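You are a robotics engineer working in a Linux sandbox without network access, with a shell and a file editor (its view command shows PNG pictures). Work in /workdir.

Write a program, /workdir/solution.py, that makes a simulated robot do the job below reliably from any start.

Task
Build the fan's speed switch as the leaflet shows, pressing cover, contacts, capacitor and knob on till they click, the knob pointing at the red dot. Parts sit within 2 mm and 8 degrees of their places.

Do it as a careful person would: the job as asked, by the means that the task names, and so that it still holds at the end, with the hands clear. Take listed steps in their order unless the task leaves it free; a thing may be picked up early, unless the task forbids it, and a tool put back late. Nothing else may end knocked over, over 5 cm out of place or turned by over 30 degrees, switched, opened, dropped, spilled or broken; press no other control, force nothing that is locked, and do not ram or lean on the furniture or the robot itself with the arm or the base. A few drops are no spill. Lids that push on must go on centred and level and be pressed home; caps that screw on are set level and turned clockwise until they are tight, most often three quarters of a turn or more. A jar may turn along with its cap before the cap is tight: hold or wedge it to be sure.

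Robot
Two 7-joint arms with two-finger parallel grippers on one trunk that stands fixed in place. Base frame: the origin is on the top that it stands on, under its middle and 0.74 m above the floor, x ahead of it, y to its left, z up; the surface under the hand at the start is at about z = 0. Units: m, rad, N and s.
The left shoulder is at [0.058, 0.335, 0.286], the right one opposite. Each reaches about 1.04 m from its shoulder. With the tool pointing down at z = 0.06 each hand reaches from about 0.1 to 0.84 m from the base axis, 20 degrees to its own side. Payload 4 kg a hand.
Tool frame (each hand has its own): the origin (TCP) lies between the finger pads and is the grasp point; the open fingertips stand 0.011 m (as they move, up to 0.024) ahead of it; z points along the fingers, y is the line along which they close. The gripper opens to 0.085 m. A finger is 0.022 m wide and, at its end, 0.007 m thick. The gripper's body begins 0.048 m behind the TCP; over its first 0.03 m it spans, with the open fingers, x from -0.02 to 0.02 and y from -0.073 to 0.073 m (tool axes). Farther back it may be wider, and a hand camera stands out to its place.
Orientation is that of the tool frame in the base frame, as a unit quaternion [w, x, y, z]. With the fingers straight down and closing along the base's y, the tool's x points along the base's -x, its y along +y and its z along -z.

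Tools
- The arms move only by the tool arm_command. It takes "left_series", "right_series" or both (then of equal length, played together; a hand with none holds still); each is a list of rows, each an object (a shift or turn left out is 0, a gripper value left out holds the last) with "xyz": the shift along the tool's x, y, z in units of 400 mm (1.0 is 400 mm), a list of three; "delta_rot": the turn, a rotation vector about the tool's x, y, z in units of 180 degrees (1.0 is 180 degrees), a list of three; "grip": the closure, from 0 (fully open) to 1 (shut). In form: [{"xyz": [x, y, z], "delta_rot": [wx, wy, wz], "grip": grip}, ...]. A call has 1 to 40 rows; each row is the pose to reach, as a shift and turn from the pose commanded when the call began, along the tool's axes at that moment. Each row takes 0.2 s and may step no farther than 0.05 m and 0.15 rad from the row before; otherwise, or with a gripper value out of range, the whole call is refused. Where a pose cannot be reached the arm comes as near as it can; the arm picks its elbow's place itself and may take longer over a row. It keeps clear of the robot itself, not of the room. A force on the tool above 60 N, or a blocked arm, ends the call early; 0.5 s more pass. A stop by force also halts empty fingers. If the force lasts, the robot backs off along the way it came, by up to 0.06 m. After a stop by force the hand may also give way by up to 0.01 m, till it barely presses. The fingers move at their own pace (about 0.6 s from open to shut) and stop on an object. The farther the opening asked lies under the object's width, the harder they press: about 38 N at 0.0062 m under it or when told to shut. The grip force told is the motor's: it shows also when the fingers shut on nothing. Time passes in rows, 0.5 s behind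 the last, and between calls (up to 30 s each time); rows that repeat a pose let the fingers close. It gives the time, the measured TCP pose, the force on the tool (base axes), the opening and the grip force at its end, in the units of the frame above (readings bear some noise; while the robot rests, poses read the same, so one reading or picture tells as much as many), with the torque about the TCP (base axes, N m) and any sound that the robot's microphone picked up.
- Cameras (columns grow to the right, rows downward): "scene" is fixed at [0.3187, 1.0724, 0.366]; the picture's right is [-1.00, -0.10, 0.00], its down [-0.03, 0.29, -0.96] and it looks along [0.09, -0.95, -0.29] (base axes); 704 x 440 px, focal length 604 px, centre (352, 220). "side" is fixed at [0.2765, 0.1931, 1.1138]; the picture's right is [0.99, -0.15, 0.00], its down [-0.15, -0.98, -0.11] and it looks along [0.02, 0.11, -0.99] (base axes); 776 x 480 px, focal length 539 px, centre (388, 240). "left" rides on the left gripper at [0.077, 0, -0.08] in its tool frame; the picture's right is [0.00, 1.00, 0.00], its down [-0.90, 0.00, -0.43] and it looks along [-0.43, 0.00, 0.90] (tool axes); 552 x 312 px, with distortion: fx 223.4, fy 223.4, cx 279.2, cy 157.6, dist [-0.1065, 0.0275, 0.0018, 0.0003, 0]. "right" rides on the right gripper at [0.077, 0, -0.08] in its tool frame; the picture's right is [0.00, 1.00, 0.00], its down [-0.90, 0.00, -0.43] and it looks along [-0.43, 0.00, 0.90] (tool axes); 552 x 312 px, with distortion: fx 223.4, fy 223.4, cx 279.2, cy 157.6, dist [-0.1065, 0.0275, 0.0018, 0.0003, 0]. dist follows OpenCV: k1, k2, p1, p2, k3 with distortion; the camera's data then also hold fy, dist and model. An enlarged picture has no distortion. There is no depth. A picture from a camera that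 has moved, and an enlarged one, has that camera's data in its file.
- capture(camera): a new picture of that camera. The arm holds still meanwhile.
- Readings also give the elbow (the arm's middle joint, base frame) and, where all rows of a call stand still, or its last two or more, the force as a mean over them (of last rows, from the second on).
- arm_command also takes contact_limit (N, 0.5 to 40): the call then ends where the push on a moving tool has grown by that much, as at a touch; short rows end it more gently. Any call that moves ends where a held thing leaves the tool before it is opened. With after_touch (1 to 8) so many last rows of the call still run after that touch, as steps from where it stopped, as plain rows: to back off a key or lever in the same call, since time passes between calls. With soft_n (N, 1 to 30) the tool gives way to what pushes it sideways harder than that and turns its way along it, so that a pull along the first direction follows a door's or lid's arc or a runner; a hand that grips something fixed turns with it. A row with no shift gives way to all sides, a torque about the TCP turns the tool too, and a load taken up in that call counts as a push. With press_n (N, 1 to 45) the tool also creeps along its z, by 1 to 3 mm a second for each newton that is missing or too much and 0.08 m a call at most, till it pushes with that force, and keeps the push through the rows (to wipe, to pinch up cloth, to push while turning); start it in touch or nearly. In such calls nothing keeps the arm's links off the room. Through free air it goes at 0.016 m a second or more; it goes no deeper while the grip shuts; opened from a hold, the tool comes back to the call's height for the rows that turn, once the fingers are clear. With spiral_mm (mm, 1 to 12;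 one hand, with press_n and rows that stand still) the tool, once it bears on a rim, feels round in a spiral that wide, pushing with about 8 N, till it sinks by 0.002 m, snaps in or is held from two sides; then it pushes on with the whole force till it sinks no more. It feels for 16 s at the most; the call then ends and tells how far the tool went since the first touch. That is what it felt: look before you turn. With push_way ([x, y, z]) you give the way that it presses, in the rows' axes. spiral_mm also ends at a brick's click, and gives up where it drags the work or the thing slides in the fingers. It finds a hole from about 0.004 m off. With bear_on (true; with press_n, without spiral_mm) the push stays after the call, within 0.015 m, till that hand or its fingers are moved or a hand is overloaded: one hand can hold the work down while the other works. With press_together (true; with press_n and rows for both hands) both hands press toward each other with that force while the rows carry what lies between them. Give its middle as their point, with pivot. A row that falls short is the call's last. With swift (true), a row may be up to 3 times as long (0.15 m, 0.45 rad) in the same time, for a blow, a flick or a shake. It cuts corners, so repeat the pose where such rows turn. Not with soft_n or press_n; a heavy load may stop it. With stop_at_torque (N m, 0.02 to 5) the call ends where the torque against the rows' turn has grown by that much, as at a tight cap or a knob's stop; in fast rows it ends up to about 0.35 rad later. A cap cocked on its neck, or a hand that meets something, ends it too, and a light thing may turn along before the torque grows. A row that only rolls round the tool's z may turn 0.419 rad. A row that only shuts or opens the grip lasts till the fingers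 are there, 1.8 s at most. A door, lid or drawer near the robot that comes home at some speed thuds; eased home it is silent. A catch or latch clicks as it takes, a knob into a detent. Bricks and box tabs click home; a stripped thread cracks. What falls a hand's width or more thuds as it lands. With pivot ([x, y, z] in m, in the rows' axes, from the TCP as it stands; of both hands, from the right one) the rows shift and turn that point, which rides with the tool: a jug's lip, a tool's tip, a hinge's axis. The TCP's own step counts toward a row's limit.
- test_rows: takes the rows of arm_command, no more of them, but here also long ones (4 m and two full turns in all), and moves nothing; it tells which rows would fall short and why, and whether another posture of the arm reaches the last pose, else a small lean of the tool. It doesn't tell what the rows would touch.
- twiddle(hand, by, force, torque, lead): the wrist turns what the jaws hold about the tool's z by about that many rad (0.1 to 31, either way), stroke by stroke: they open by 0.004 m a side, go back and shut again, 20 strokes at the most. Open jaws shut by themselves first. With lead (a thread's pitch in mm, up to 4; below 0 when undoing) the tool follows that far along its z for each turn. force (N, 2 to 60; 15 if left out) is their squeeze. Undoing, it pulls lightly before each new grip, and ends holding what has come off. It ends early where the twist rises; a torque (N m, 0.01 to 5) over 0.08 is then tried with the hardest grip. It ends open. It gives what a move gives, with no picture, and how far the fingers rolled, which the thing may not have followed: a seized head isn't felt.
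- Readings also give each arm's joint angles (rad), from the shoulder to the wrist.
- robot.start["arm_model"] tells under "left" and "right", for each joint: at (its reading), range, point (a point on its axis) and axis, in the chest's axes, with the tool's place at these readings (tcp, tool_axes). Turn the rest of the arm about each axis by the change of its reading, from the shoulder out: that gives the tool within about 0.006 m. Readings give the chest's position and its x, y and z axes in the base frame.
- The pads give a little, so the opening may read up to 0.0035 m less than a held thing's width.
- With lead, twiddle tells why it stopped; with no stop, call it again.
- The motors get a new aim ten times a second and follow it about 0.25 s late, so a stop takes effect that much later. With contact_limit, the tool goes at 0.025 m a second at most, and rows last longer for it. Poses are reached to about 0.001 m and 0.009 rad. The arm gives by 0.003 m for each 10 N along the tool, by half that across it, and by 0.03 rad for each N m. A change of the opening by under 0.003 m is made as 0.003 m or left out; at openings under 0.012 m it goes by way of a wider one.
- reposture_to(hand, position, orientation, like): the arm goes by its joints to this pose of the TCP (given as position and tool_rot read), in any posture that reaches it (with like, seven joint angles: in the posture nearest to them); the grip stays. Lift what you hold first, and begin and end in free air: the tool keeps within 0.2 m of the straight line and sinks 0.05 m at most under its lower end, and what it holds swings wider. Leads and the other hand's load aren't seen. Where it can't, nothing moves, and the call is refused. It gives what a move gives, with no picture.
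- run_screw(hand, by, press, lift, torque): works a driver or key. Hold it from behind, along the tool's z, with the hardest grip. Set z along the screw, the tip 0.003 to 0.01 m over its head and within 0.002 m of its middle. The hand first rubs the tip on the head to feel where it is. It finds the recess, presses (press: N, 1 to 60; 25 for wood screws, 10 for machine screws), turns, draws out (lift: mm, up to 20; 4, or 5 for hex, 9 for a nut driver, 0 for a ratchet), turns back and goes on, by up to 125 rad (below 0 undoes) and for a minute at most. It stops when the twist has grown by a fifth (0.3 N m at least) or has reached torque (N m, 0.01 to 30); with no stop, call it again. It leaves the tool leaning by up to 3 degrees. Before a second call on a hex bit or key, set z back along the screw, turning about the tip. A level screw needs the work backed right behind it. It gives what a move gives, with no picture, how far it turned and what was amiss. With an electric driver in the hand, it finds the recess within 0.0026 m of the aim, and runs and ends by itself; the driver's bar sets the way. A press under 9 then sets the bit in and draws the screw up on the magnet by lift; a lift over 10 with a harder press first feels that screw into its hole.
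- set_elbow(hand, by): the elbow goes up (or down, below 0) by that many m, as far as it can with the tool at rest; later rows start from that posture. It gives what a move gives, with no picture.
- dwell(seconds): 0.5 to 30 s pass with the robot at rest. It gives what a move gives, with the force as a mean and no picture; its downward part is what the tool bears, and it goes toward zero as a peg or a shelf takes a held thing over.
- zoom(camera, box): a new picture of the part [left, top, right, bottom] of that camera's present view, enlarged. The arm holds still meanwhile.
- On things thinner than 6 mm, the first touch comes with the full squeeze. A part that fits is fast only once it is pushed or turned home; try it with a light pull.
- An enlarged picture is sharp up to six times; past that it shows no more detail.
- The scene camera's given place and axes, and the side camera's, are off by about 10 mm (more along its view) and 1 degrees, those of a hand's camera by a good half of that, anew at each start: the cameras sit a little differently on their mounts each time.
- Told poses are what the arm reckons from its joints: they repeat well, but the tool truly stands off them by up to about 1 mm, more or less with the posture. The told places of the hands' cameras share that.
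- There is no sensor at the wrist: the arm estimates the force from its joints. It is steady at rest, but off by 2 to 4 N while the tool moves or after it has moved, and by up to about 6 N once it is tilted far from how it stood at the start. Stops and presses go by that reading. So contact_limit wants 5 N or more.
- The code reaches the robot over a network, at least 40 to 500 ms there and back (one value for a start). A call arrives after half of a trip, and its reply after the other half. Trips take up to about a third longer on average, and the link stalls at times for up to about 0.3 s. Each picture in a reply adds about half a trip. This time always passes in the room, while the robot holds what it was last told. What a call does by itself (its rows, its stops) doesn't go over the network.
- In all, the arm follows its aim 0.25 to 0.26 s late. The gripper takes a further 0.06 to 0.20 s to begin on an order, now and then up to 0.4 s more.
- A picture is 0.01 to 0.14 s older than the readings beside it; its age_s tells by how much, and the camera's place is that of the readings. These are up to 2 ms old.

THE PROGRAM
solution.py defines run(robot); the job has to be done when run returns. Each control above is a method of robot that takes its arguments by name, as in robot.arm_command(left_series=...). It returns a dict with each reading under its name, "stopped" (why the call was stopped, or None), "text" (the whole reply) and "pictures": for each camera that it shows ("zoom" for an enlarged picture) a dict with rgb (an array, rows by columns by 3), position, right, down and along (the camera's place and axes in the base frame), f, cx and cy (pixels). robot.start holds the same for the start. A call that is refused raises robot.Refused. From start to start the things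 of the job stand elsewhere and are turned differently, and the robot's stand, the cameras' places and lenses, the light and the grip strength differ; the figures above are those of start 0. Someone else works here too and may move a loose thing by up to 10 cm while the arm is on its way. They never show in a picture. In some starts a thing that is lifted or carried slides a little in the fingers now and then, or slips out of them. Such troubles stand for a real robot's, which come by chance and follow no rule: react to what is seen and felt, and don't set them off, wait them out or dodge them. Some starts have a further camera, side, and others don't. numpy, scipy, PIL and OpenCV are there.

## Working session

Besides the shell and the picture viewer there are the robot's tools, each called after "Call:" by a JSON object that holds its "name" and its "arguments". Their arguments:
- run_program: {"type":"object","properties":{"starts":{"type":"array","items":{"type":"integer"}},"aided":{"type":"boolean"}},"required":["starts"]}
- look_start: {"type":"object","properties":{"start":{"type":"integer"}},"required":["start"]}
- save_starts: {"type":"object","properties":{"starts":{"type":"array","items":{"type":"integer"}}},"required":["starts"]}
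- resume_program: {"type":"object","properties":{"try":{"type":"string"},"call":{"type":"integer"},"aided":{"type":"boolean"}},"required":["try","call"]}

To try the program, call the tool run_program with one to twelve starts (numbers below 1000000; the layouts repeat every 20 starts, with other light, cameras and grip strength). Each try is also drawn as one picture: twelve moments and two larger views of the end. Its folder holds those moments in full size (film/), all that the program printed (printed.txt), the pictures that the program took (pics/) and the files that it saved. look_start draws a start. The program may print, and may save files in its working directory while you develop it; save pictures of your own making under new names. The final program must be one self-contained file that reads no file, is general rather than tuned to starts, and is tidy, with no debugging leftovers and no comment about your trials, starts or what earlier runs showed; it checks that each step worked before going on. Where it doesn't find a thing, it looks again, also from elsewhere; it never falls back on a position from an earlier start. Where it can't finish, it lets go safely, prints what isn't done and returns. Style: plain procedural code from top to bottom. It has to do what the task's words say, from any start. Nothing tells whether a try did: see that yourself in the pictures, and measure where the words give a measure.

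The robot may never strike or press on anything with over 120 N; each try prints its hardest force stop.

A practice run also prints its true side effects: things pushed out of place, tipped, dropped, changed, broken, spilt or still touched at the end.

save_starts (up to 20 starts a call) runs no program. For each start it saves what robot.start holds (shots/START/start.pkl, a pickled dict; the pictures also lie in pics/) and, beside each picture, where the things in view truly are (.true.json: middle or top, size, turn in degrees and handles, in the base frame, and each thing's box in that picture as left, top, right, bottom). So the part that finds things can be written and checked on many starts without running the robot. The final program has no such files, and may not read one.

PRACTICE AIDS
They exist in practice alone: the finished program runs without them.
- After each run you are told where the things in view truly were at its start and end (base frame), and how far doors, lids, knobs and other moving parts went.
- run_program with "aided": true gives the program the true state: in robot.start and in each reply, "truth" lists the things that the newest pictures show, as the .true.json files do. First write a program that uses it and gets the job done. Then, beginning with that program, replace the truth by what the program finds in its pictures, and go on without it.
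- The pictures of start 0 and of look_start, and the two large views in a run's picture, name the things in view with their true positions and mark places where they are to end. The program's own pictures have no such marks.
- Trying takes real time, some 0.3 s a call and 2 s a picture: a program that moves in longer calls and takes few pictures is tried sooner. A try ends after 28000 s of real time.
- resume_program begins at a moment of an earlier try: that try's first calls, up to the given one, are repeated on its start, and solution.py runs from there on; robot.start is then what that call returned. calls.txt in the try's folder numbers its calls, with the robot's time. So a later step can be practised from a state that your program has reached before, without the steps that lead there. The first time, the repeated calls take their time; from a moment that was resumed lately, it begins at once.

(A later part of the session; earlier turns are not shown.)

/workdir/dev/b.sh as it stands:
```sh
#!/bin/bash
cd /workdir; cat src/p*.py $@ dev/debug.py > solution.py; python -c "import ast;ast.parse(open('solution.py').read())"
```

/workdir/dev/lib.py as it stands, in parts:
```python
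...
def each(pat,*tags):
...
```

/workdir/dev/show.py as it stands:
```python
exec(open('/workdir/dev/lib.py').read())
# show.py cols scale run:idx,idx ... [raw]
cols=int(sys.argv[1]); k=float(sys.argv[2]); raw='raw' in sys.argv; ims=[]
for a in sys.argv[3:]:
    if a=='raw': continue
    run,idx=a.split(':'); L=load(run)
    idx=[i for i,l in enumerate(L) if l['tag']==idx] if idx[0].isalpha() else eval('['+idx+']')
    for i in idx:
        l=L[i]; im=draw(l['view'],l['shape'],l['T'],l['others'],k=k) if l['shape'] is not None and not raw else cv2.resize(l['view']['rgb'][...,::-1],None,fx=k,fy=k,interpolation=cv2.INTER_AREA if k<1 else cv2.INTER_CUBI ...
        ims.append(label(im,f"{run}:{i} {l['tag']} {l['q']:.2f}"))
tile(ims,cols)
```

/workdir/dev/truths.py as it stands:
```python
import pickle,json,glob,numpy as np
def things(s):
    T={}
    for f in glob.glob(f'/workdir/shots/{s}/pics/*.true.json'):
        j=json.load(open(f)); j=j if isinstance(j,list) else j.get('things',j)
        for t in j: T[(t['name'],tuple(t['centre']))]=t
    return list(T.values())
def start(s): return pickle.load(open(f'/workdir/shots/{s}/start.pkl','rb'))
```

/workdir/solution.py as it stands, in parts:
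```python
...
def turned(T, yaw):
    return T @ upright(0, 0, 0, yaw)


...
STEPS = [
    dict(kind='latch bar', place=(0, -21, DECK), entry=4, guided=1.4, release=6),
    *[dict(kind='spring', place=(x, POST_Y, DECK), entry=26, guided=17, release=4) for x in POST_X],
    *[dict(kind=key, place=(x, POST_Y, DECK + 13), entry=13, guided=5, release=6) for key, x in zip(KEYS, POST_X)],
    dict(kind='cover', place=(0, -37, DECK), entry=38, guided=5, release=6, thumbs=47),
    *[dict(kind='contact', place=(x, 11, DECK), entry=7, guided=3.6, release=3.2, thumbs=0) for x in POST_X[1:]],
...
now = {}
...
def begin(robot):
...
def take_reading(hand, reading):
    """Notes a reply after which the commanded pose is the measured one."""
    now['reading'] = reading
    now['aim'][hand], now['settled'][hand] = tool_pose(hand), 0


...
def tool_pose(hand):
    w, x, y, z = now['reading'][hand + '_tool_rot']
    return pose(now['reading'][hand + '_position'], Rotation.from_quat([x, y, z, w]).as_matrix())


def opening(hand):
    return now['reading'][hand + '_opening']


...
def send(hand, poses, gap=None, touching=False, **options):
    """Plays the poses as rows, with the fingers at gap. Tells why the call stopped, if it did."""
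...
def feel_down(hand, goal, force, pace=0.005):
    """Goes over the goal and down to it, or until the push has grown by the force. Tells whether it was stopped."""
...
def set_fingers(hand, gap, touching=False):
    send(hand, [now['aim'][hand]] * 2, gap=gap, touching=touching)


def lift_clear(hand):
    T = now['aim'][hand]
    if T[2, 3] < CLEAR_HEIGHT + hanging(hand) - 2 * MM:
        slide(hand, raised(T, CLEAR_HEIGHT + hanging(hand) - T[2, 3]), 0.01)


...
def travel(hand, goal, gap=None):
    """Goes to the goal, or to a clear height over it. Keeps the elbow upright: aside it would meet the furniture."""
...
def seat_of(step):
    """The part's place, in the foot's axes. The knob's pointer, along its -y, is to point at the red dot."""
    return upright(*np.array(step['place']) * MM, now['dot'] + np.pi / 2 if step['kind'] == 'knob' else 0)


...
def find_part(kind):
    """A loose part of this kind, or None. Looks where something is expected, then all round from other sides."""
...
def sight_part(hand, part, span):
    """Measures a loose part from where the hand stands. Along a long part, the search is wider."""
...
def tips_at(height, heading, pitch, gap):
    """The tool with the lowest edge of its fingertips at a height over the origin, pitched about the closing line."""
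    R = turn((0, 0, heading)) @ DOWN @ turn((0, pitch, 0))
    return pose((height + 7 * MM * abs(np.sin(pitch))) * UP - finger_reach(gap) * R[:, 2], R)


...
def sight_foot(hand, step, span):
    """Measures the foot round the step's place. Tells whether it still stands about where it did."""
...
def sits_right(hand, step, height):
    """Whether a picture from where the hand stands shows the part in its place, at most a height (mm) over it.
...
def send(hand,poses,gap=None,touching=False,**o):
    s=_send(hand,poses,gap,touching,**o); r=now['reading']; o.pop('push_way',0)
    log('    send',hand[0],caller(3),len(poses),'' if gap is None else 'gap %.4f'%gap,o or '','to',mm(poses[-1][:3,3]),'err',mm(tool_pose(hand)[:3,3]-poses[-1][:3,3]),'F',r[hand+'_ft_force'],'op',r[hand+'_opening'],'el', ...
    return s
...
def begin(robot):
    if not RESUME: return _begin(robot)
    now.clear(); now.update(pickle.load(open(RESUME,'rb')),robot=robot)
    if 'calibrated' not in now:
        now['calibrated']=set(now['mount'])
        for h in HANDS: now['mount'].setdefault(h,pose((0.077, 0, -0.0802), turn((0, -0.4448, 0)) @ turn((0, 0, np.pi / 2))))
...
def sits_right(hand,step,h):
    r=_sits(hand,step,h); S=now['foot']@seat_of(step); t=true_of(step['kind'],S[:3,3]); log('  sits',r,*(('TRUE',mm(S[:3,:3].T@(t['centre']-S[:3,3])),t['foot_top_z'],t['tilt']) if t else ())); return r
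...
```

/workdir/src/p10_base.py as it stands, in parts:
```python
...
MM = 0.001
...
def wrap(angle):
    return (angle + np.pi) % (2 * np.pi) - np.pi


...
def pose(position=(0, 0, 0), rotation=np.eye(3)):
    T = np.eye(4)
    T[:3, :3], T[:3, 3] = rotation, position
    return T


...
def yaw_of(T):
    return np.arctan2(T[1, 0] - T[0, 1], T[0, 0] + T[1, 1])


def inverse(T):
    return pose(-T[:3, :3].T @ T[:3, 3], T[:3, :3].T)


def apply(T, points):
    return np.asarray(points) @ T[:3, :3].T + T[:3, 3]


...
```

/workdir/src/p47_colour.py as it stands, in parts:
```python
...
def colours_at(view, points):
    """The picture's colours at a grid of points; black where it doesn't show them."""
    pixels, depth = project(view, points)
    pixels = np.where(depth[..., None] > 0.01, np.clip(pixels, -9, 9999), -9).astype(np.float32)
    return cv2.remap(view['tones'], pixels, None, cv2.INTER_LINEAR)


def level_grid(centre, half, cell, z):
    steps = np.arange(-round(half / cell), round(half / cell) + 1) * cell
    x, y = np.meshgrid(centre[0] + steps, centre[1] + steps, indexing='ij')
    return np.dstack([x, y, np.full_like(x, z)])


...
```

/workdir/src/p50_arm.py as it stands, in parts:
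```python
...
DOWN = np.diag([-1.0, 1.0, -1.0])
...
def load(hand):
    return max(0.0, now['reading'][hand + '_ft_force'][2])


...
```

View /workdir/dev/m.png

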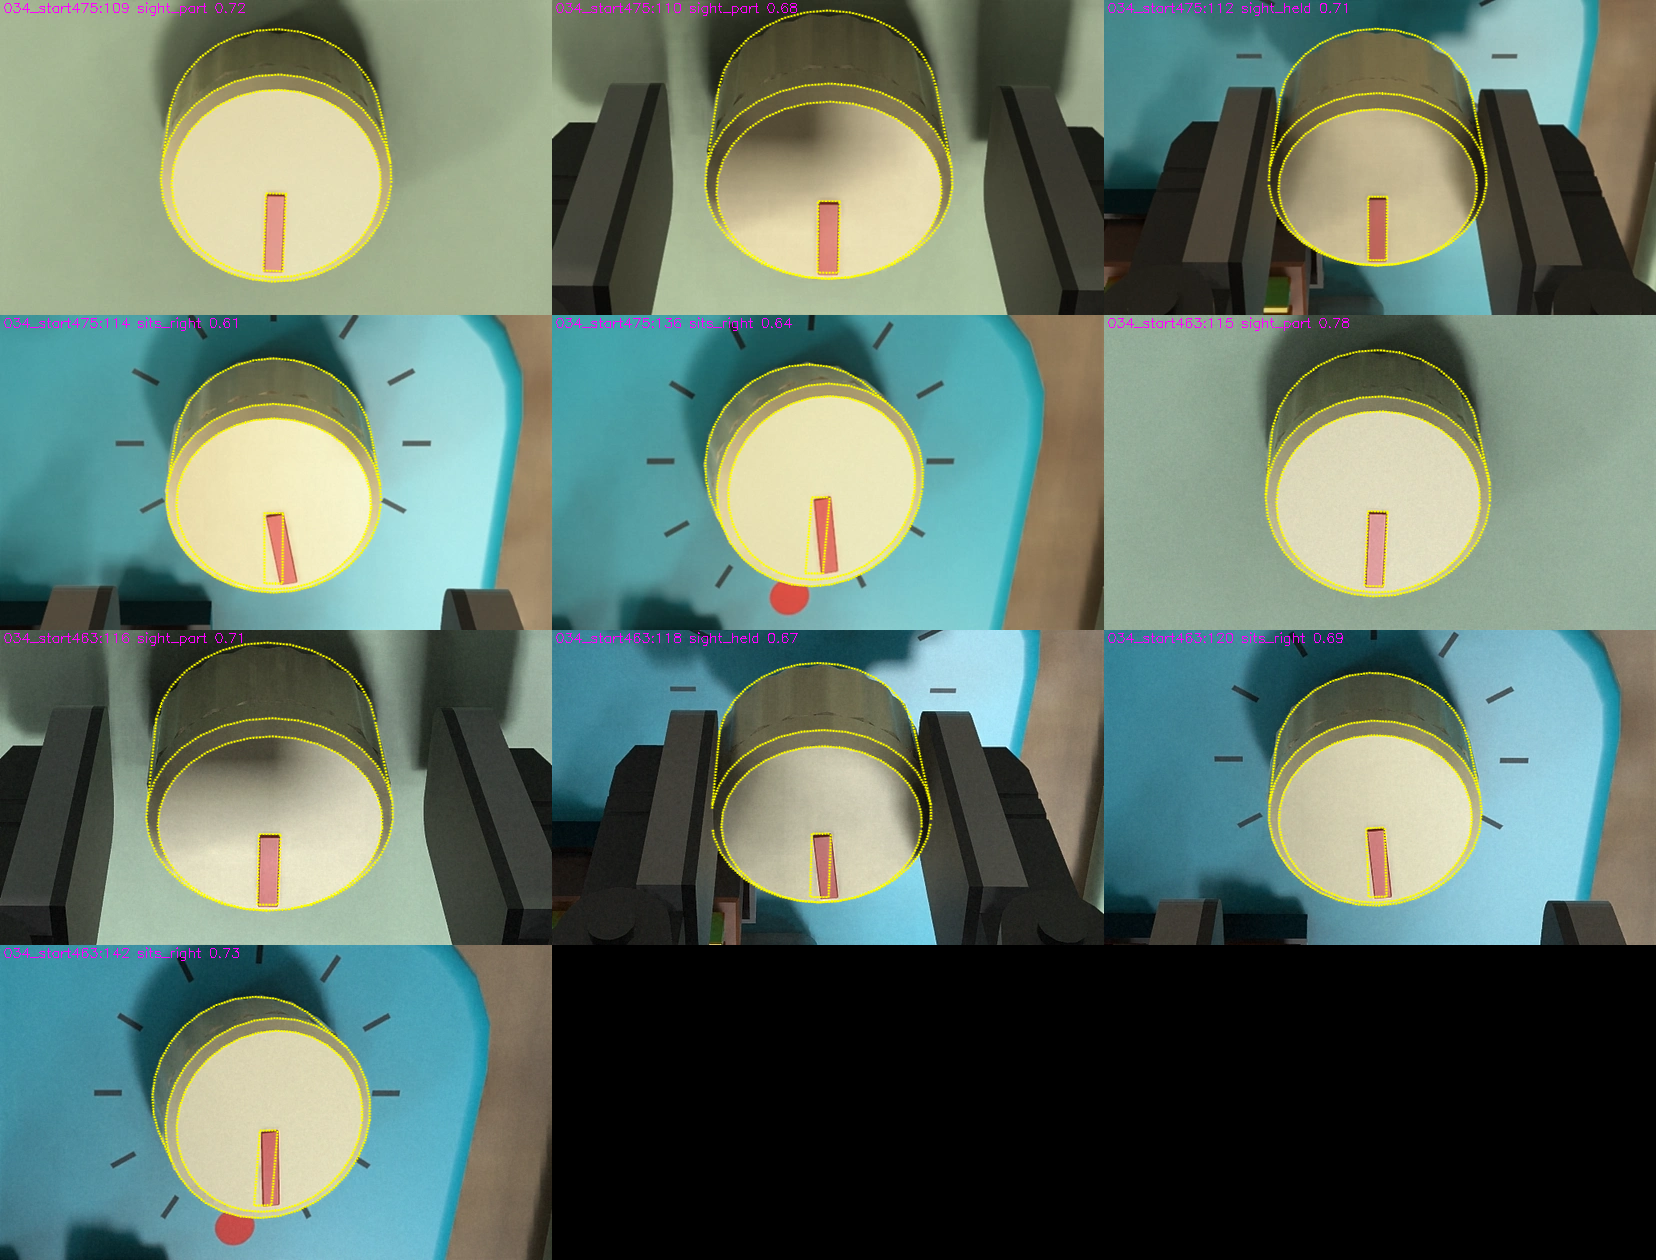

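```bash
cd /workdir; cat > dev/t_knob.py <<'E'
exec(open('/workdir/dev/lib.py').read())
import re,os
def pointer(view,T):
    spots=level_grid((0,0),13.5*MM,0.25*MM,18.7*MM)
    c=colours_at(view,apply(T,spots))
    r=(c[...,0]-c[...,1])/(c.sum(-1)+30)
    inside=np.linalg.norm(spots[...,:2],axis=-1)<13*MM
    r,xy=r[inside]-np.median(r[inside]),spots[inside][:,:2]
    pk=np.percentile(r,98)
    z=xy[r>pk/2]@(1,1j); m=z.mean()
    ax=np.angle(((z-m)**2).mean()/(m*m))/2+np.angle(m)
    return np.degrees(wrap(ax+np.pi/2)),np.degrees(wrap(np.angle(m)+np.pi/2)),pk,len(z)/16,abs(m)/MM
last=None
for run,i,l in each('024_* 025_* 028_* 032_* 033_* 034_*','sight_part','sight_held','sits_right'):
    if l['name']!='knob': continue
    if run!=last: print('\n',run,end=': '); last=run
    if l['tag']=='sits_right' and l['view']['jpg'].shape==prev: continue
    prev=l['view']['jpg'].shape
    h=np.degrees(yaw_of(inverse(l['T'])@l['view']['tool']@pose(rotation=DOWN.T))) 
    print(l['tag'][-4:],'%.1f/%.1f pk%.2f'%pointer(l['view'],l['T'])[:3],('[h%.0f op %.1f]'%(h,l['view']['opening']*1e3)) if l['tag']=='sight_held' else '',end=' | ')
E
OMP_NUM_THREADS=1 python dev/t_knob.py; cat src/p50_arm.py
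```

```text
 024_start401: part 1.4/-0.3 pk0.34  | part 2.3/0.6 pk0.16  | ight 1.2/-0.5 pk0.36  | ight 0.9/-0.6 pk0.46  | 
 024_start404: part 0.3/-0.9 pk0.32  | part 2.5/1.2 pk0.13  | ight 0.9/-0.6 pk0.31  | ight 0.9/-0.5 pk0.46  | 
 024_start407: part 1.0/-0.6 pk0.22  | part 1.2/-0.4 pk0.25  | ight 0.8/-0.7 pk0.28  | ight -0.4/0.9 pk0.36  | 
 024_start414: part 1.2/-0.4 pk0.35  | part 1.9/0.3 pk0.15  | ight 1.7/0.4 pk0.36  | ight 1.7/-0.1 pk0.46  | 
 024_start418: part 0.3/0.0 pk0.26  | part 0.6/-0.2 pk0.26  | ight 0.8/-0.7 pk0.37  | ight -0.1/0.0 pk0.20  | 
 024_start419: part 0.6/-0.9 pk0.35  | part 0.8/-0.3 pk0.24  | ight 1.1/-0.6 pk0.40  | ight 1.0/-0.6 pk0.46  | 
 025_start424: part 0.3/-0.9 pk0.32  | part 1.2/-0.4 pk0.13  | ight 1.0/-0.7 pk0.31  | ight 1.0/-0.6 pk0.46  | 
 025_start434: part -0.9/0.6 pk0.31  | part -3.3/-0.9 pk0.32  | ight -0.5/0.2 pk0.27  | ight -0.8/1.7 pk0.45  | 
 025_start437: part 0.8/-0.7 pk0.33  | part 0.7/-0.3 pk0.17  | ight 0.4/-0.9 pk0.35  | ight 0.9/-0.4 pk0.46  | 
 025_start439: part 0.8/-0.4 pk0.34  | part 0.9/-0.5 pk0.18  | ight 0.8/-0.4 pk0.37  | ight 0.1/-0.0 pk0.46  | 
 028_start440: part 0.0/0.0 pk0.13  | part 0.0/0.0 pk0.14  | ight 0.0/0.0 pk0.18  | ight -0.6/0.8 pk0.37  | 
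 028_start442: part 0.0/0.0 pk0.13  | part 0.0/0.0 pk0.13  | ight -0.1/-0.0 pk0.22  | ight -0.1/0.0 pk0.20  | 
 028_start443: part 0.0/0.0 pk0.13  | part 0.0/0.0 pk0.12  | ight 0.0/0.0 pk0.17  | ight -0.3/-0.0 pk0.25  | 
 028_start445: part 0.0/0.0 pk0.15  | part -0.2/-0.0 pk0.18  | ight -0.5/-0.8 pk0.23  | ight -1.0/0.6 pk0.37  | 
 028_start448: part 0.0/0.0 pk0.14  | part 0.0/0.0 pk0.17  | ight 0.2/-0.0 pk0.27  | ight -0.1/0.0 pk0.22  | 
 028_start454: part -1.2/0.4 pk0.29  | part -3.5/-0.9 pk0.33  | ight -0.4/0.1 pk0.27  | ight -1.7/1.0 pk0.45  | 
 028_start458: part 0.5/-0.8 pk0.25  | part -0.0/-1.0 pk0.23  | ight 0.3/-0.1 pk0.35  | ight -0.1/0.0 pk0.19  | 
 028_start459: part 0.9/-0.6 pk0.33  | part 0.9/-0.4 pk0.23  | ight 0.8/-0.7 pk0.38  | ight 1.2/-0.3 pk0.45  | 
 032_start441: part 1.0/-0.6 pk0.31  | part 0.8/-0.3 pk0.16  | held 1.1/-0.7 pk0.11 [h-150 op 32.1] | ight 1.0/-0.6 pk0.31  | ight 0.9/-0.5 pk0.47  | 
 033_start445: part -0.1/-0.0 pk0.14  | part 0.6/-0.3 pk0.18  | held -1.1/-0.4 pk0.21 [h-90 op 32.0] | ight 0.4/-0.6 pk0.22  | ight -0.9/0.5 pk0.37  | 
 033_start446: part 0.0/0.0 pk0.13  | part 0.0/0.0 pk0.16  | held -0.1/0.0 pk0.18 [h-90 op 32.0] | ight 0.1/-0.0 pk0.22  | ight -0.4/-0.0 pk0.23  | 
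 033_start459: part -0.2/-0.4 pk0.33  | part 0.9/-0.5 pk0.26  | held -0.3/-0.7 pk0.25 [h-150 op 32.0] | ight 0.8/-0.7 pk0.37  | ight 0.8/-0.7 pk0.46  | 
 033_start461: part 0.2/-1.0 pk0.32  | part 1.6/-0.1 pk0.13  | held 1.8/-0.4 pk0.11 [h-150 op 32.0] | ight 1.2/-0.5 pk0.32  | ight 1.1/-0.7 pk0.46  | 
 033_start462: part -0.1/0.0 pk0.12  | part 0.0/0.0 pk0.13  | held -0.3/0.0 pk0.18 [h-90 op 31.8] | ight 0.7/-0.5 pk0.22  | ight -0.4/-0.1 pk0.21  | 
 033_start464: part 0.8/-0.6 pk0.30  | part 1.2/-0.3 pk0.13  | held 1.5/-0.8 pk0.14 [h-150 op 31.9] | ight 1.4/-0.5 pk0.31  | ight 1.0/-0.4 pk0.46  | 
 033_start467: part 0.0/-0.0 pk0.12  | part 0.0/0.0 pk0.16  | held 0.0/0.0 pk0.17 [h-90 op 32.0] | ight 0.0/0.0 pk0.18  | ight -0.8/0.7 pk0.38  | 
 033_start474: part -0.9/0.6 pk0.27  | part -3.0/-0.9 pk0.31  | held -1.5/1.3 pk0.24 [h-30 op 32.0] | ight -0.5/0.1 pk0.24  | ight -1.0/1.5 pk0.46  | 
 033_start477: part 0.4/-0.8 pk0.33  | part 1.3/-0.5 pk0.13  | held 0.3/-1.4 pk0.11 [h-150 op 32.1] | ight 0.4/-0.9 pk0.32  | ight 0.9/-0.5 pk0.45  | 
 033_start478: part 1.2/-0.5 pk0.24  | part 1.7/-0.1 pk0.23  | held 0.2/-0.8 pk0.31 [h-120 op 31.9] | ight 0.6/-0.2 pk0.34  | ight -0.1/-0.0 pk0.21  | 
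 034_start460: part 0.0/0.0 pk0.13  | part 153.6/132.1 pk0.00  | part 0.0/0.0 pk0.17  | part 0.1/-0.0 pk0.21  | held 0.1/-0.0 pk0.18 [h-90 op 31.9] | ight 0.0/0.0 pk0.18  | ight -0.9/0.6 pk0.34  | 
 034_start463: part 0.0/0.0 pk0.11  | part 0.0/0.0 pk0.14  | held 6.7/6.2 pk0.17 [h-90 op 31.7] | ight 4.3/3.2 pk0.16  | ight 5.7/5.9 pk0.20  | 
 034_start465: part 0.0/0.0 pk0.13  | part 0.1/-0.0 pk0.15  | held -0.1/0.0 pk0.18 [h-90 op 32.0] | ight -0.0/-0.0 pk0.20  | ight -0.8/0.7 pk0.35  | 
 034_start466: part 0.0/0.0 pk0.11  | part -0.1/0.0 pk0.13  | held -0.3/0.1 pk0.16 [h-90 op 31.9] | ight 0.0/0.0 pk0.18  | ight -0.3/-0.0 pk0.22  | 
 034_start468: part 0.0/0.0 pk0.14  | part 0.0/0.0 pk0.19  | held 0.0/0.0 pk0.20 [h-90 op 32.1] | ight -0.1/-0.0 pk0.28  | ight 0.0/0.0 pk0.22  | 
 034_start469: part 0.0/0.0 pk0.14  | part 0.0/0.0 pk0.17  | held 0.0/0.0 pk0.17 [h-90 op 32.1] | ight 0.1/-0.0 pk0.19  | ight -1.0/0.6 pk0.39  | 
 034_start470: part 0.0/0.0 pk0.13  | part -0.1/0.0 pk0.18  | held 0.0/0.0 pk0.18 [h-90 op 32.0] | ight 0.0/0.0 pk0.18  | ight -0.9/0.4 pk0.36  | 
 034_start471: part 0.0/0.0 pk0.11  | part 0.0/0.0 pk0.15  | held -0.2/0.1 pk0.19 [h-90 op 32.0] | ight 0.0/0.0 pk0.19  | ight -0.1/-0.0 pk0.21  | 
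 034_start472: part 0.1/-0.0 pk0.15  | part 0.2/-0.1 pk0.16  | held 0.0/0.0 pk0.21 [h-90 op 32.1] | ight 0.1/-0.0 pk0.23  | ight -0.3/-0.1 pk0.29  | 
 034_start473: part 0.0/0.0 pk0.14  | part 0.1/-0.1 pk0.17  | held -0.0/-0.0 pk0.17 [h-90 op 32.0] | ight -1.6/0.0 pk0.24  | ight -0.1/0.0 pk0.23  | 
 034_start475: part 0.0/-0.0 pk0.12  | part 0.0/0.0 pk0.15  | held -0.1/0.0 pk0.18 [h-90 op 32.1] | ight 10.5/9.6 pk0.19  | ight 10.3/10.5 pk0.23  | 
 034_start476: part 0.6/-0.7 pk0.23  | part 1.3/-0.6 pk0.26  | held 0.6/-0.7 pk0.22 [h-120 op 31.9] | ight 0.4/-0.8 pk0.29  | ight -0.3/0.9 pk0.36  | 

# ---------------------------------------------------------------- the arms

HANDS = ('left', 'right')
UPPER_ARM, FOREARM, WRIST_TO_TCP, SHOULDER_HEIGHT = 0.4208, 0.3143, 0.3095, 0.286
FULL_OPENING, TOOL_GIVE, JOINT_STIFFNESS = 0.085, 0.34 * MM, 1500
DOWN = np.diag([-1.0, 1.0, -1.0])
CAMERA_BODY, WRIST = (0.08, 0, -0.085), (0, 0, -WRIST_TO_TCP)
CLEAR_HEIGHT, WAITING_REACH, WAITING_HEIGHT = 0.075, 0.27, 0.2

now = {}


class Trouble(Exception):
    """Something that keeps the present attempt from going on."""


def begin(robot):
    now.clear()
    now.update(robot=robot, hand=None, held=None, snapped=False, placed=[], loose=[], lost={kind: [] for kind in KINDS},
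               calibrated=set(), aim={}, settled={}, base={}, lens={}, mount={}, tone={})
    for hand in HANDS:
        take_reading(hand, robot.start)
        now['base'][hand] = np.array(robot.start['arm_model'][hand]['point'][0][:2])
        now['lens'][hand] = robot.start['pictures'][hand]
        now['mount'][hand] = inverse(tool_pose(hand)) @ told_pose(now['lens'][hand])
        now['tone'][hand] = np.log(TRAY_COLOUR)


def ask(control, **arguments):
    """Calls one of the robot's controls, and listens for a part that snaps in."""
    try:
        reply = getattr(now['robot'], control)(**arguments)
    except now['robot'].Refused as refusal:
        raise Trouble('%s was refused: %s' % (control, refusal))
    now['snapped'] |= any(line.startswith('heard') and ('snap' in line or 'click' in line)
                          for line in reply['text'].split('\n'))
    return reply


def take_reading(hand, reading):
    """Notes a reply after which the commanded pose is the measured one."""
    now['reading'] = reading
    now['aim'][hand], now['settled'][hand] = tool_pose(hand), 0


def other(hand):
    return HANDS[1 - HANDS.index(hand)]


def tool_pose(hand):
    w, x, y, z = now['reading'][hand + '_tool_rot']
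    return pose(now['reading'][hand + '_position'], Rotation.from_quat([x, y, z, w]).as_matrix())


def opening(hand):
    return now['reading'][hand + '_opening']


def held_things(hand):
    return [(KINDS[now['held']['kind']]['shape'], tool_pose(hand) @ now['held']['hold'])] if now['held'] else []


def hanging(hand):
    """How far the fingers, or the part in them, reach under the TCP."""
    lows = [apply(T, shape['edges'])[..., 2].min() for shape, T in held_things(hand)]
    return max([0.025] + [tool_pose(hand)[2, 3] - low for low in lows])


def pointing_down(position, heading, lean=(0, 0)):
    """The tool down, with its camera looking toward the heading; lean is a turn about the base's x and y."""
    return pose(position, turn((*lean, 0)) @ turn((0, 0, heading)) @ DOWN)


def heading_of(T):
    return yaw_of(T[:3, :3] @ DOWN)


def lean_of(T):
    return turn_of(T[:3, :3] @ DOWN @ turn((0, 0, -heading_of(T))))[:2]


def wrist_of(T):
    return apply(T, WRIST)


def bearing(hand, position):
    """Distance and direction of a place from the arm's base."""
    x, y = np.asarray(position)[:2] - now['base'][hand]
    return np.hypot(x, y), np.arctan2(y, x)


def around(hand, distance, direction):
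    return now['base'][hand] + distance * np.array([np.cos(direction), np.sin(direction)])


def wrist_roll(hand, T):
    return wrap(heading_of(T) - bearing(hand, wrist_of(T))[1] - np.pi)


def stretch(hand, T):
    """The distance from the shoulder to the wrist."""
    return np.linalg.norm(wrist_of(T) - (*now['base'][hand], SHOULDER_HEIGHT))


def elbow_up(hand, T):
    """The joint angles that hold an upright tool at T with the elbow straight up."""
    out, direction = bearing(hand, wrist_of(T))
    elbow = np.arccos(min(1.0, (stretch(hand, T) ** 2 - UPPER_ARM ** 2 - FOREARM ** 2) / (2 * UPPER_ARM * FOREARM)))
    shoulder = (np.arctan2(out, wrist_of(T)[2] - SHOULDER_HEIGHT)
                - np.arctan2(FOREARM * np.sin(elbow), UPPER_ARM + FOREARM * np.cos(elbow)))
    sign = -1 if hand == 'left' else 1
    return np.array([sign * direction, shoulder, 0, elbow, 0, np.pi - shoulder - elbow, sign * wrist_roll(hand, T)])


def upright_elbow(hand, T):
    """Where that elbow stands."""
    shoulder = elbow_up(hand, T)[1]
    return np.r_[around(hand, UPPER_ARM * np.sin(shoulder), bearing(hand, wrist_of(T))[1]),
                 SHOULDER_HEIGHT + UPPER_ARM * np.cos(shoulder)]


def depth_on_bench(point):
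    """How far a point lies behind the middle of the work, toward the leaflet and the wall."""
    return apply(inverse(now['bench']), (point[0], point[1], 0))[1]


def near_shelf(elbow):
    """How far a raised elbow stands behind the middle of the work. Soon behind it begins the shelf on the wall."""
    return depth_on_bench(elbow) if elbow[2] > 0.58 else -1.0


def rows_to(hand, poses):
    """Rows that lead through the poses. Their turns count on past half a circle."""
    rows, last = [], np.zeros(3)
    for T in poses:
        shift, vector = difference(now['aim'][hand], T).reshape(2, 3)
        last = min((vector + k * 2 * np.pi * unit(vector) for k in (0, -1, 1)), key=lambda v: np.linalg.norm(v - last))
        rows.append({'xyz': (shift / 0.4).tolist(), 'delta_rot': (last / np.pi).tolist()})
    return rows


def send(hand, poses, gap=None, touching=False, **options):
    """Plays the poses as rows, with the fingers at gap. Tells why the call stopped, if it did."""
    rows = rows_to(hand, poses)
    if gap is not None:
        rows[0]['grip'] = float(np.clip(1 - gap / FULL_OPENING, 0, 1))
    now['reading'] = reading = ask('arm_command', **{hand + '_series': rows}, **options)
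    error = difference(poses[-1], tool_pose(hand))
    if reading['stopped'] or 'press_n' in options:
        take_reading(hand, reading)
    elif touching:
        now['aim'][hand] = poses[-1]
    else:
        # The commanded pose isn't told, and the joints move in small steps: average it from the readings.
        strayed = np.linalg.norm(error[:3]) > 2.5 * MM or np.linalg.norm(error[3:]) > 0.02
        now['settled'][hand] = 1 if strayed else min(now['settled'][hand] + 1, 10)
        now['aim'][hand] = nudged(poses[-1], error / now['settled'][hand])
    return reading['stopped']


def line(start, goal, pace=0.03):
    step = difference(start, goal)
    count = int(max(np.linalg.norm(step[:3]) / pace, np.linalg.norm(step[3:]) / 0.12)) + 1
    return [nudged(start, step * (i + 1) / count) for i in range(count)]


def slide(hand, goal, pace=0.02, **options):
    """A short straight move."""
    return send(hand, line(now['aim'][hand], goal, pace) + [goal], **options)


def feel_down(hand, goal, force, pace=0.005):
    """Goes over the goal and down to it, or until the push has grown by the force. Tells whether it was stopped."""
    over = raised(goal, now['aim'][hand][2, 3] - goal[2, 3])
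    poses = line(now['aim'][hand], over, 0.005) + [over]
    poses += line(over, goal, max(pace, (over - goal)[2, 3] / 25)) + [goal]
    stopped = send(hand, poses, contact_limit=force, touching=True)
    if stopped:
        now['aim'][hand] = raised(goal, tool_pose(hand)[2, 3] - goal[2, 3])
    return bool(stopped)


def give(hand):
    """How the tool gives way to each newton from below: upward, and outward as the shoulder and the elbow yield."""
    levers = tool_pose(hand)[:3, 3] - np.array([(*now['base'][hand], SHOULDER_HEIGHT), now['reading'][hand + '_elbow']])
    return TOOL_GIVE * UP + np.cross(np.cross(levers, UP), levers).sum(0) / JOINT_STIFFNESS


def load(hand):
    return max(0.0, now['reading'][hand + '_ft_force'][2])


def press(hand, force, way, **options):
    """Creeps the given way till the tool pushes with the force."""
    T = now['aim'][hand]
    if not send(hand, [T] * 5, press_n=force, push_way=(unit(way) @ T[:3, :3]).tolist(), **options):
        now['aim'][hand] = shifted(now['aim'][hand], -give(hand) * load(hand))


def set_fingers(hand, gap, touching=False):
    send(hand, [now['aim'][hand]] * 2, gap=gap, touching=touching)


def lift_clear(hand):
    T = now['aim'][hand]
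    if T[2, 3] < CLEAR_HEIGHT + hanging(hand) - 2 * MM:
        slide(hand, raised(T, CLEAR_HEIGHT + hanging(hand) - T[2, 3]), 0.01)


def kept_off(point, centre, distance):
    """The shift that takes a point out to at least that distance from an upright axis."""
    away = np.r_[point[:2] - centre, 0]
    return max(0.0, distance - np.linalg.norm(away)) * unit(away)


def swing(hand, start, goal):
    """The way between two poses that keeps off the robot's columns and within the wrist's range of roll."""
    stations = [np.r_[T[:3, 3], lean_of(T), wrist_roll(hand, T)] for T in (start, goal)]
    length = max(np.linalg.norm((goal - start)[:2, 3]), 0.1 * abs(stations[1][5] - stations[0][5]))
    guards = [(point, centre, ample) for point, ample in (((0, 0, 0), 0.19), (CAMERA_BODY, 0.16))
              for centre in (np.zeros(2), now['base'][other(hand)])] + [(WRIST, now['base'][hand], 0.26)]
    directions = [bearing(hand, end)[1] for end in stations]
    if np.ptp(directions) > 2:
        stations.insert(1, np.r_[around(hand, 0.35, np.mean(directions)), np.mean(stations, 0)[2:]])

    def pose_of(values):
        direction = bearing(hand, wrist_of(pointing_down(values[:3], 0, values[3:5])))[1]
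        return pointing_down(values[:3], direction + np.pi + values[5], values[3:5])

    def pose_at(share):
        values = np.array([np.interp(share, np.linspace(0, 1, len(stations)), row) for row in np.transpose(stations)])
        for point, centre, ample in guards:
            first, last = [np.linalg.norm(apply(T, point)[:2] - centre) for T in (start, goal)]
            least = min(ample, first + 0.5 * length * share, last + 0.5 * length * (1 - share))
            values[:3] += kept_off(apply(pose_of(values), point), centre, least)
        return pose_of(values)

    shares = np.linspace(0, 1, 41)
    samples = [pose_at(share) for share in shares]
    steps = np.array([difference(A, B) for A, B in zip(samples, samples[1:])])
    rows = np.maximum(np.linalg.norm(steps[:, :3], axis=1) / 0.035, np.linalg.norm(steps[:, 3:], axis=1) / 0.13)
    rows = np.r_[0, np.cumsum(rows + 1e-6)]
    return [pose_at(share) for share in np.interp(np.linspace(0, rows[-1], int(rows[-1]) + 2)[1:], rows, shares)]


def route(hand, start, goal):
    """Up and across to over the goal."""
    over = [raised(T, max(0.0, CLEAR_HEIGHT + hanging(hand) - T[2, 3])) for T in (start, goal)]
    up = line(start, over[0], 0.02) + [over[0]] if over[0][2, 3] > start[2, 3] else []
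    return up + swing(hand, *over)


def reachable(hand, *goals):
    """Whether the arm could go to these poses, one after the other."""
    poses, start = [], now['aim'][hand]
    for goal in goals:
        way = route(hand, start, goal)
        poses += way[::-(len(way) // 18 + 1)][::-1] + [goal]
        start = goal
    try:
        return 'every row is in reach' in ask('test_rows', **{hand + '_series': rows_to(hand, poses)})['text']
    except Trouble:
        return False


def elbow_aside(hand):
    """How far the elbow stands out of the upright plane through the shoulder and the wrist."""
    out, direction = bearing(hand, now['reading'][hand + '_elbow'])
    return abs(out * np.sin(direction - bearing(hand, wrist_of(tool_pose(hand)))[1]))


def move_elbow(hand, height):
    by = height - now['reading'][hand + '_elbow'][2]
    take_reading(hand, ask('set_elbow', hand=hand, by=by))


def travel(hand, goal, gap=None):
    """Goes to the goal, or to a clear height over it. Keeps the elbow upright: aside it would meet the furniture."""
    poses = route(hand, now['aim'][hand], goal)
    rows = 6 if max(near_shelf(upright_elbow(hand, T)) for T in poses) > -0.03 else 13
    for part in np.array_split(np.array(poses), len(poses) // rows + 1):
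        if send(hand, [*part, part[-1]], gap=gap):
            raise Trouble('a move was stopped: %s' % now['reading']['stopped'])
        if np.linalg.norm(difference(part[-1], tool_pose(hand))[:3]) > 5 * MM:
            raise Trouble('the %s arm does not reach its goal' % hand)
        elbow = now['reading'][hand + '_elbow']
        if elbow_aside(hand) > 0.07 or near_shelf(elbow) > max(0.0, near_shelf(upright_elbow(hand, part[-1]))) + 0.012:
            move_elbow(hand, elbow[2] + 0.1)


def stand_upright(hand):
    """Takes the posture with the elbow straight up, where the tool stands."""
    T = now['aim'][hand]
    T = pointing_down(T[:3, 3], bearing(hand, T[:3, 3])[1] + np.pi + np.clip(wrist_roll(hand, T), -2.5, 2.5))
    if abs(elbow_up(hand, T) - now['reading'][hand + '_joint angles']).max() > 0.5:
        x, y, z, w = Rotation.from_matrix(T[:3, :3]).as_quat().tolist()
        take_reading(hand, ask('reposture_to', hand=hand, position=T[:3, 3].tolist(), orientation=[w, x, y, z],
                               like=elbow_up(hand, T).tolist()))
        if now['reading']['stopped']:
            raise Trouble('the %s elbow could not be raised' % hand)
```

```bash
cd /workdir; tail -5 runs/034_start475/calls.txt; grep -n "===== 14" runs/034_start475/trace.txt; sed -n 302,308p runs/034_start475/calls.txt | cut -c1-200; cat src/p60_room.py | sed -n 1,200p | grep -n "def "
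cat > dev/x_knob.py <<'E'

def run(robot):
    begin(robot)
    hand=now['hand']; take_reading(hand,now['robot'].start)
    part=find_part('knob')
    for h in (0,7.5,15,22.5,30,45):
        grip=tips_at(5*MM,np.radians(h),0,31.5*MM)
        T0=part['pose'] if h==0 else T0
        travel(hand,part['pose']@grip,0.044) if h==0 else None
        if h==0: sight_part(hand,part,5*MM); T0=part['pose']
        feel_down(hand,T0@grip,10)
        set_fingers(hand,0,touching=True); print(h,opening(hand))
        set_fingers(hand,0.044,touching=True)
E
dev/b.sh dev/x_knob.py; echo "RESUME='/workdir/runs/034_start475/state14.pkl'" >> solution.py
```

```text
337 563.1 s zoom
338 563.7 s zoom
339 564.4 s zoom
340 565.0 s zoom
341 567.0 s arm_command
372:===== 14 knob t 516.9 call 304
302 513.3 s arm_command
303 515.1 s arm_command
304 516.9 s arm_command
305 517.5 s test_rows
306 519.9 s arm_command
307 522.1 s arm_command
308 522.4 s zoom
5:def has_room(hand):
10:def camera_room(T):
15:def within_reach(hand, T):
21:def near_leaflet(T):
28:def forearm_room(hand, T):
33:def crowding(hand, T):
39:def effort(hand, start, goal):
44:def draw_in(hand):
61:def out_of_the_way(hand, position, slack=0.0):
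68:def park(hand):
86:def go_over(hand, place, height=0.17, gap=None, dislike=lambda heading: 0):
104:def elsewhere(*headings):
```

Call:
{"name": "resume_program", "arguments": {"try": "034_start475", "call": 304}}

```text
start 475: the program ran to its end; ended at 553 s after 20 calls; force stops 0; side effects: none; picture: runs/035_start475/film.png
truly, at the start (base frame, m): weighted fan foot middle [0.358, 0.215, 0.025], turned -136.0 degrees; key spring middle [0.549, 0.464, 0.011], turned -138.0 degrees; red switch key middle [0.526, 0.359, 0.017], turned -138.0 degrees; key spring middle [0.516, 0.434, 0.011], turned -138.0 degrees; white switch key middle [0.591, 0.418, 0.017], turned -138.0 degrees; key spring middle [0.484, 0.405, 0.011], turned -138.0 degrees; yellow switch key middle [0.493, 0.329, 0.017], turned -138.0 degrees; key spring middle [0.451, 0.375, 0.011], turned -138.0 degrees; blue switch key middle [0.558, 0.388, 0.017], turned -138.0 degrees; latch bar middle [0.59, 0.32, 0.012], turned -138.0 degrees; contact block middle [0.231, 0.102, 0.016], turned -137.0 degrees; contact block middle [0.19, 0.064, 0.016], turned -137.0 degrees; contact block middle [0.149, 0.026, 0.016], turned -137.0 degrees; switch cover middle [0.28, -0.033, 0.014], turned -137.0 degrees; capacitor middle [0.26, 0.053, 0.019], turned -137.0 degrees; timer knob middle [0.196, -0.007, 0.013], turned -137.0 degrees
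truly, at the end (base frame, m): weighted fan foot middle [0.358, 0.215, 0.025], turned -136.0 degrees; key spring middle [0.299, 0.221, 0.031], turned -123.0 degrees; red switch key middle [0.355, 0.274, 0.05], turned -136.0 degrees; key spring middle [0.355, 0.274, 0.031], turned -102.0 degrees; white switch key middle [0.336, 0.256, 0.05], turned -136.0 degrees; key spring middle [0.318, 0.238, 0.031], turned -97.0 degrees; yellow switch key middle [0.318, 0.238, 0.05], turned -136.0 degrees; key spring middle [0.337, 0.256, 0.031], turned -91.0 degrees; blue switch key middle [0.299, 0.22, 0.05], turned -137.0 degrees; latch bar middle [0.344, 0.23, 0.032], turned -136.0 degrees; contact block middle [0.338, 0.18, 0.036], turned -136.0 degrees; contact block middle [0.375, 0.216, 0.036], turned -137.0 degrees; contact block middle [0.356, 0.198, 0.036], turned -136.0 degrees; switch cover middle [0.333, 0.241, 0.034], turned -136.0 degrees; capacitor middle [0.433, 0.218, 0.038], turned -136.0 degrees; timer knob middle [0.196, -0.008, 0.013], turned -137.0 degrees
0 0.0321
7.5 0.0316
15 0.0308
22.5 0.0316
30 0.0321
45 0.0308
```

```bash
cd /workdir; cat > dev/x_knob.py <<'E'

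def run(robot):
    begin(robot)
    hand=now['hand']; take_reading(hand,now['robot'].start)
    step=STEPS[-1]; now['placed'].append(step)
    seat=now['foot']@seat_of(step)
    grip=tips_at(6*MM,np.radians(15),0,31*MM)
    travel(hand,turned(seat,np.radians(10.4))@grip,0.04)
    sight_foot(hand,step,4*MM)
    seat=now['foot']@seat_of(step)
    print(feel_down(hand,turned(seat,np.radians(10.4))@grip,10))
    set_fingers(hand,0,touching=True); print(opening(hand),now['reading'][hand+'_moment'])
    for a in (8,6,4,2,0):
        s=send(hand,[turned(seat,np.radians(a))@grip]*3,touching=True,stop_at_torque=0.25)
        print(a,s,opening(hand),now['reading'][hand+'_moment'],np.degrees(yaw_of(inverse(seat)@tool_pose(hand)@inverse(grip))),[l for l in now['reading']['text'].split('\n') if 'heard' in l])
        if s: break
    set_fingers(hand,0.04,touching=True)
    lift_clear(hand)
    sits_right(hand,step,0)
E
dev/b.sh dev/x_knob.py; echo "RESUME='/workdir/runs/034_start475/state14.pkl'" >> solution.py
```

```text
(no output)
```

Call:
{"name": "resume_program", "arguments": {"try": "034_start475", "call": 341}}

```text
start 475: the program ran to its end; ended at 591 s after 13 calls; force stops 0; side effects: none; picture: runs/036_start475/film.png
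truly, at the start (base frame, m): weighted fan foot middle [0.358, 0.215, 0.025], turned -136.0 degrees; key spring middle [0.549, 0.464, 0.011], turned -138.0 degrees; red switch key middle [0.526, 0.359, 0.017], turned -138.0 degrees; key spring middle [0.516, 0.434, 0.011], turned -138.0 degrees; white switch key middle [0.591, 0.418, 0.017], turned -138.0 degrees; key spring middle [0.484, 0.405, 0.011], turned -138.0 degrees; yellow switch key middle [0.493, 0.329, 0.017], turned -138.0 degrees; key spring middle [0.451, 0.375, 0.011], turned -138.0 degrees; blue switch key middle [0.558, 0.388, 0.017], turned -138.0 degrees; latch bar middle [0.59, 0.32, 0.012], turned -138.0 degrees; contact block middle [0.231, 0.102, 0.016], turned -137.0 degrees; contact block middle [0.19, 0.064, 0.016], turned -137.0 degrees; contact block middle [0.149, 0.026, 0.016], turned -137.0 degrees; switch cover middle [0.28, -0.033, 0.014], turned -137.0 degrees; capacitor middle [0.26, 0.053, 0.019], turned -137.0 degrees; timer knob middle [0.196, -0.007, 0.013], turned -137.0 degrees
truly, at the end (base frame, m): weighted fan foot middle [0.358, 0.215, 0.025], turned -136.0 degrees; red switch key middle [0.355, 0.274, 0.05], turned -136.0 degrees; white switch key middle [0.336, 0.256, 0.05], turned -136.0 degrees; yellow switch key middle [0.318, 0.238, 0.05], turned -136.0 degrees; blue switch key middle [0.299, 0.22, 0.05], turned -137.0 degrees; contact block middle [0.338, 0.18, 0.036], turned -136.0 degrees; contact block middle [0.375, 0.216, 0.036], turned -137.0 degrees; contact block middle [0.356, 0.198, 0.036], turned -136.0 degrees; switch cover middle [0.333, 0.241, 0.034], turned -136.0 degrees; capacitor middle [0.433, 0.218, 0.038], turned -136.0 degrees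; timer knob middle [0.352, 0.138, 0.034], turned -145.0 degrees; contact tray middle [0.239, 0.011, 0.006], turned -137.0 degrees; switch leaflet middle [0.604, 0.011, 0.133], turned -137.0 degrees; key tray middle [0.549, 0.366, 0.006], turned -138.0 degrees
False
0.0316 [0.12, 0.18, 0.17]
8 None 0.0316 [0.09, 0.16, 0.2] 8.133884218387148 []
6 None 0.0316 [0.03, 0.19, 0.17] 5.814179606321267 []
4 None 0.0316 [0.0, 0.14, 0.12] 3.967404476610249 []
2 None 0.0316 [0.06, -0.01, 0.12] 2.2184699086040114 []
0 None 0.0316 [0.17, -0.11, 0.1] -0.14100728305412413 []
```

```bash
cd /workdir; cat runs/036_start475/trace.txt | cut -c1-220; OMP_NUM_THREADS=1 python dev/show.py 2 1 036_start475:0,1 raw
```

```text
    send l run 9 gap 0.0400  to [354.3 161.3 149.9] err [ 0.5  0.  -0.6] F [-0.3, -0.9, -0.3] op 0.0405 el [0.174 0.277 0.687] 0.01 q7 -0.749  t 569.5
    send l run 9 gap 0.0400  to [350.7 138.  100. ] err [-0.1  0.  -0.4] F [0.8, 0.2, 1.8] op 0.0405 el [0.194 0.22  0.669] 0.02 q7 -1.646  t 572.1
  locate#0 sight_foot FITTINGS q 0.75 d [ 0.   1.   0.2  0.   0.2 -6.2] 0.2s
    send l run 13  {'contact_limit': 10} to [350.8 137.3  53.7] err [ 0.3 -0.9  0.2] F [1.5, 0.0, 1.0] op 0.0405 el [0.23  0.196 0.647] 0.02 q7 -1.602  t 576.1
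    send l run 2 gap 0.0000  to [350.8 137.3  53.7] err [ 0.1 -0.9  0.5] F [1.3, -0.8, 1.7] op 0.0316 el [0.229 0.197 0.647] 0.02 q7 -1.602  t 577.7
    send l run 3  {'stop_at_torque': 0.25} to [350.8 137.3  53.7] err [ 0.1 -0.9  0.5] F [1.4, -0.2, 0.8] op 0.0316 el [0.23  0.198 0.647] 0.02 q7 -1.576  t 579.5
    send l run 3  {'stop_at_torque': 0.25} to [350.8 137.3  53.7] err [ 0.1 -0.8  0.5] F [1.4, -0.3, 0.4] op 0.0316 el [0.231 0.2   0.648] 0.01 q7 -1.546  t 581.4
    send l run 3  {'stop_at_torque': 0.25} to [350.8 137.3  53.7] err [ 0.1 -0.8  0.4] F [1.4, 0.2, 1.8] op 0.0316 el [0.232 0.201 0.648] 0.01 q7 -1.524  t 583.2
    send l run 3  {'stop_at_torque': 0.25} to [350.8 137.3  53.7] err [-0.  -0.8  0.4] F [0.2, 0.0, 1.5] op 0.0316 el [0.233 0.202 0.647] 0.01 q7 -1.503  t 585.0
    send l run 3  {'stop_at_torque': 0.25} to [350.8 137.3  53.7] err [-0.  -0.8  0.4] F [-0.4, -1.0, 0.3] op 0.0316 el [0.234 0.203 0.647] 0.01 q7 -1.475  t 586.8
    send l run 2 gap 0.0400  to [350.8 137.3  53.7] err [-0.1 -0.8  0.4] F [-1.0, -0.5, 0.0] op 0.0405 el [0.233 0.204 0.648] 0.01 q7 -1.475  t 588.2
    send l lift_clear 6   to [350.8 137.3 100. ] err [-0.  -0.6  0.2] F [-0.5, 0.2, -1.2] op 0.0405 el [0.196 0.227 0.67 ] 0.01 q7 -1.496  t 590.3
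  locate#1 sits_right knob q 0.65 d [ -0.    0.    0.1  -6.3 -14.3 -13. ] 0.1s
  locate#2 sits_right knob q 0.66 d [ -0.3   0.2   0.4   3.3  -6.6 -22.7] 0.5s
  sits True
real 58 s
```

View /workdir/dev/m.png

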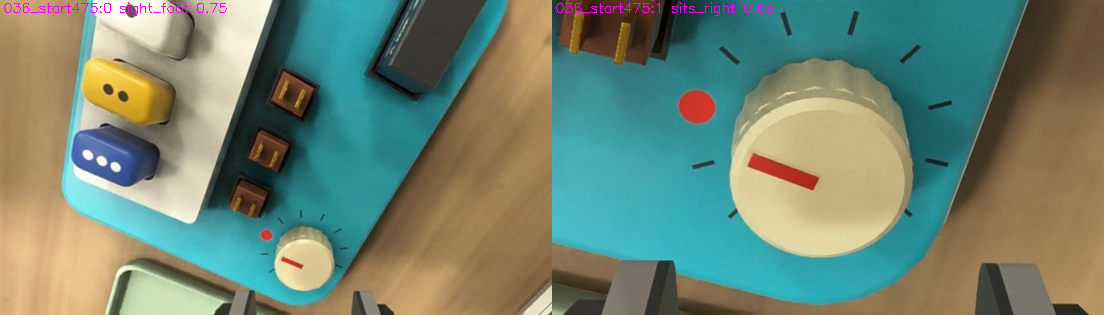

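```bash
cd /workdir; cat > dev/t_knob2.py <<'E'
exec(open('/workdir/dev/t_knob.py').read().split('last=None')[0])
L=load('036_start475')
now['dot']=-np.pi/2
print('before',pointer(L[0]['view'],L[0]['T']@seat_of(STEPS[-1])))
print('after',pointer(L[1]['view'],L[0]['T']@seat_of(STEPS[-1])))
E
OMP_NUM_THREADS=1 python dev/t_knob2.py
```

```text
before (np.float64(0.03332318137688911), np.float64(0.031246559079926062), np.float32(0.29676336), 25.0, np.float64(6.876251022541281))
after (np.float64(-8.129173929581395), np.float64(-8.861627124172777), np.float32(0.43992916), 29.375, np.float64(6.822932946191834))
```

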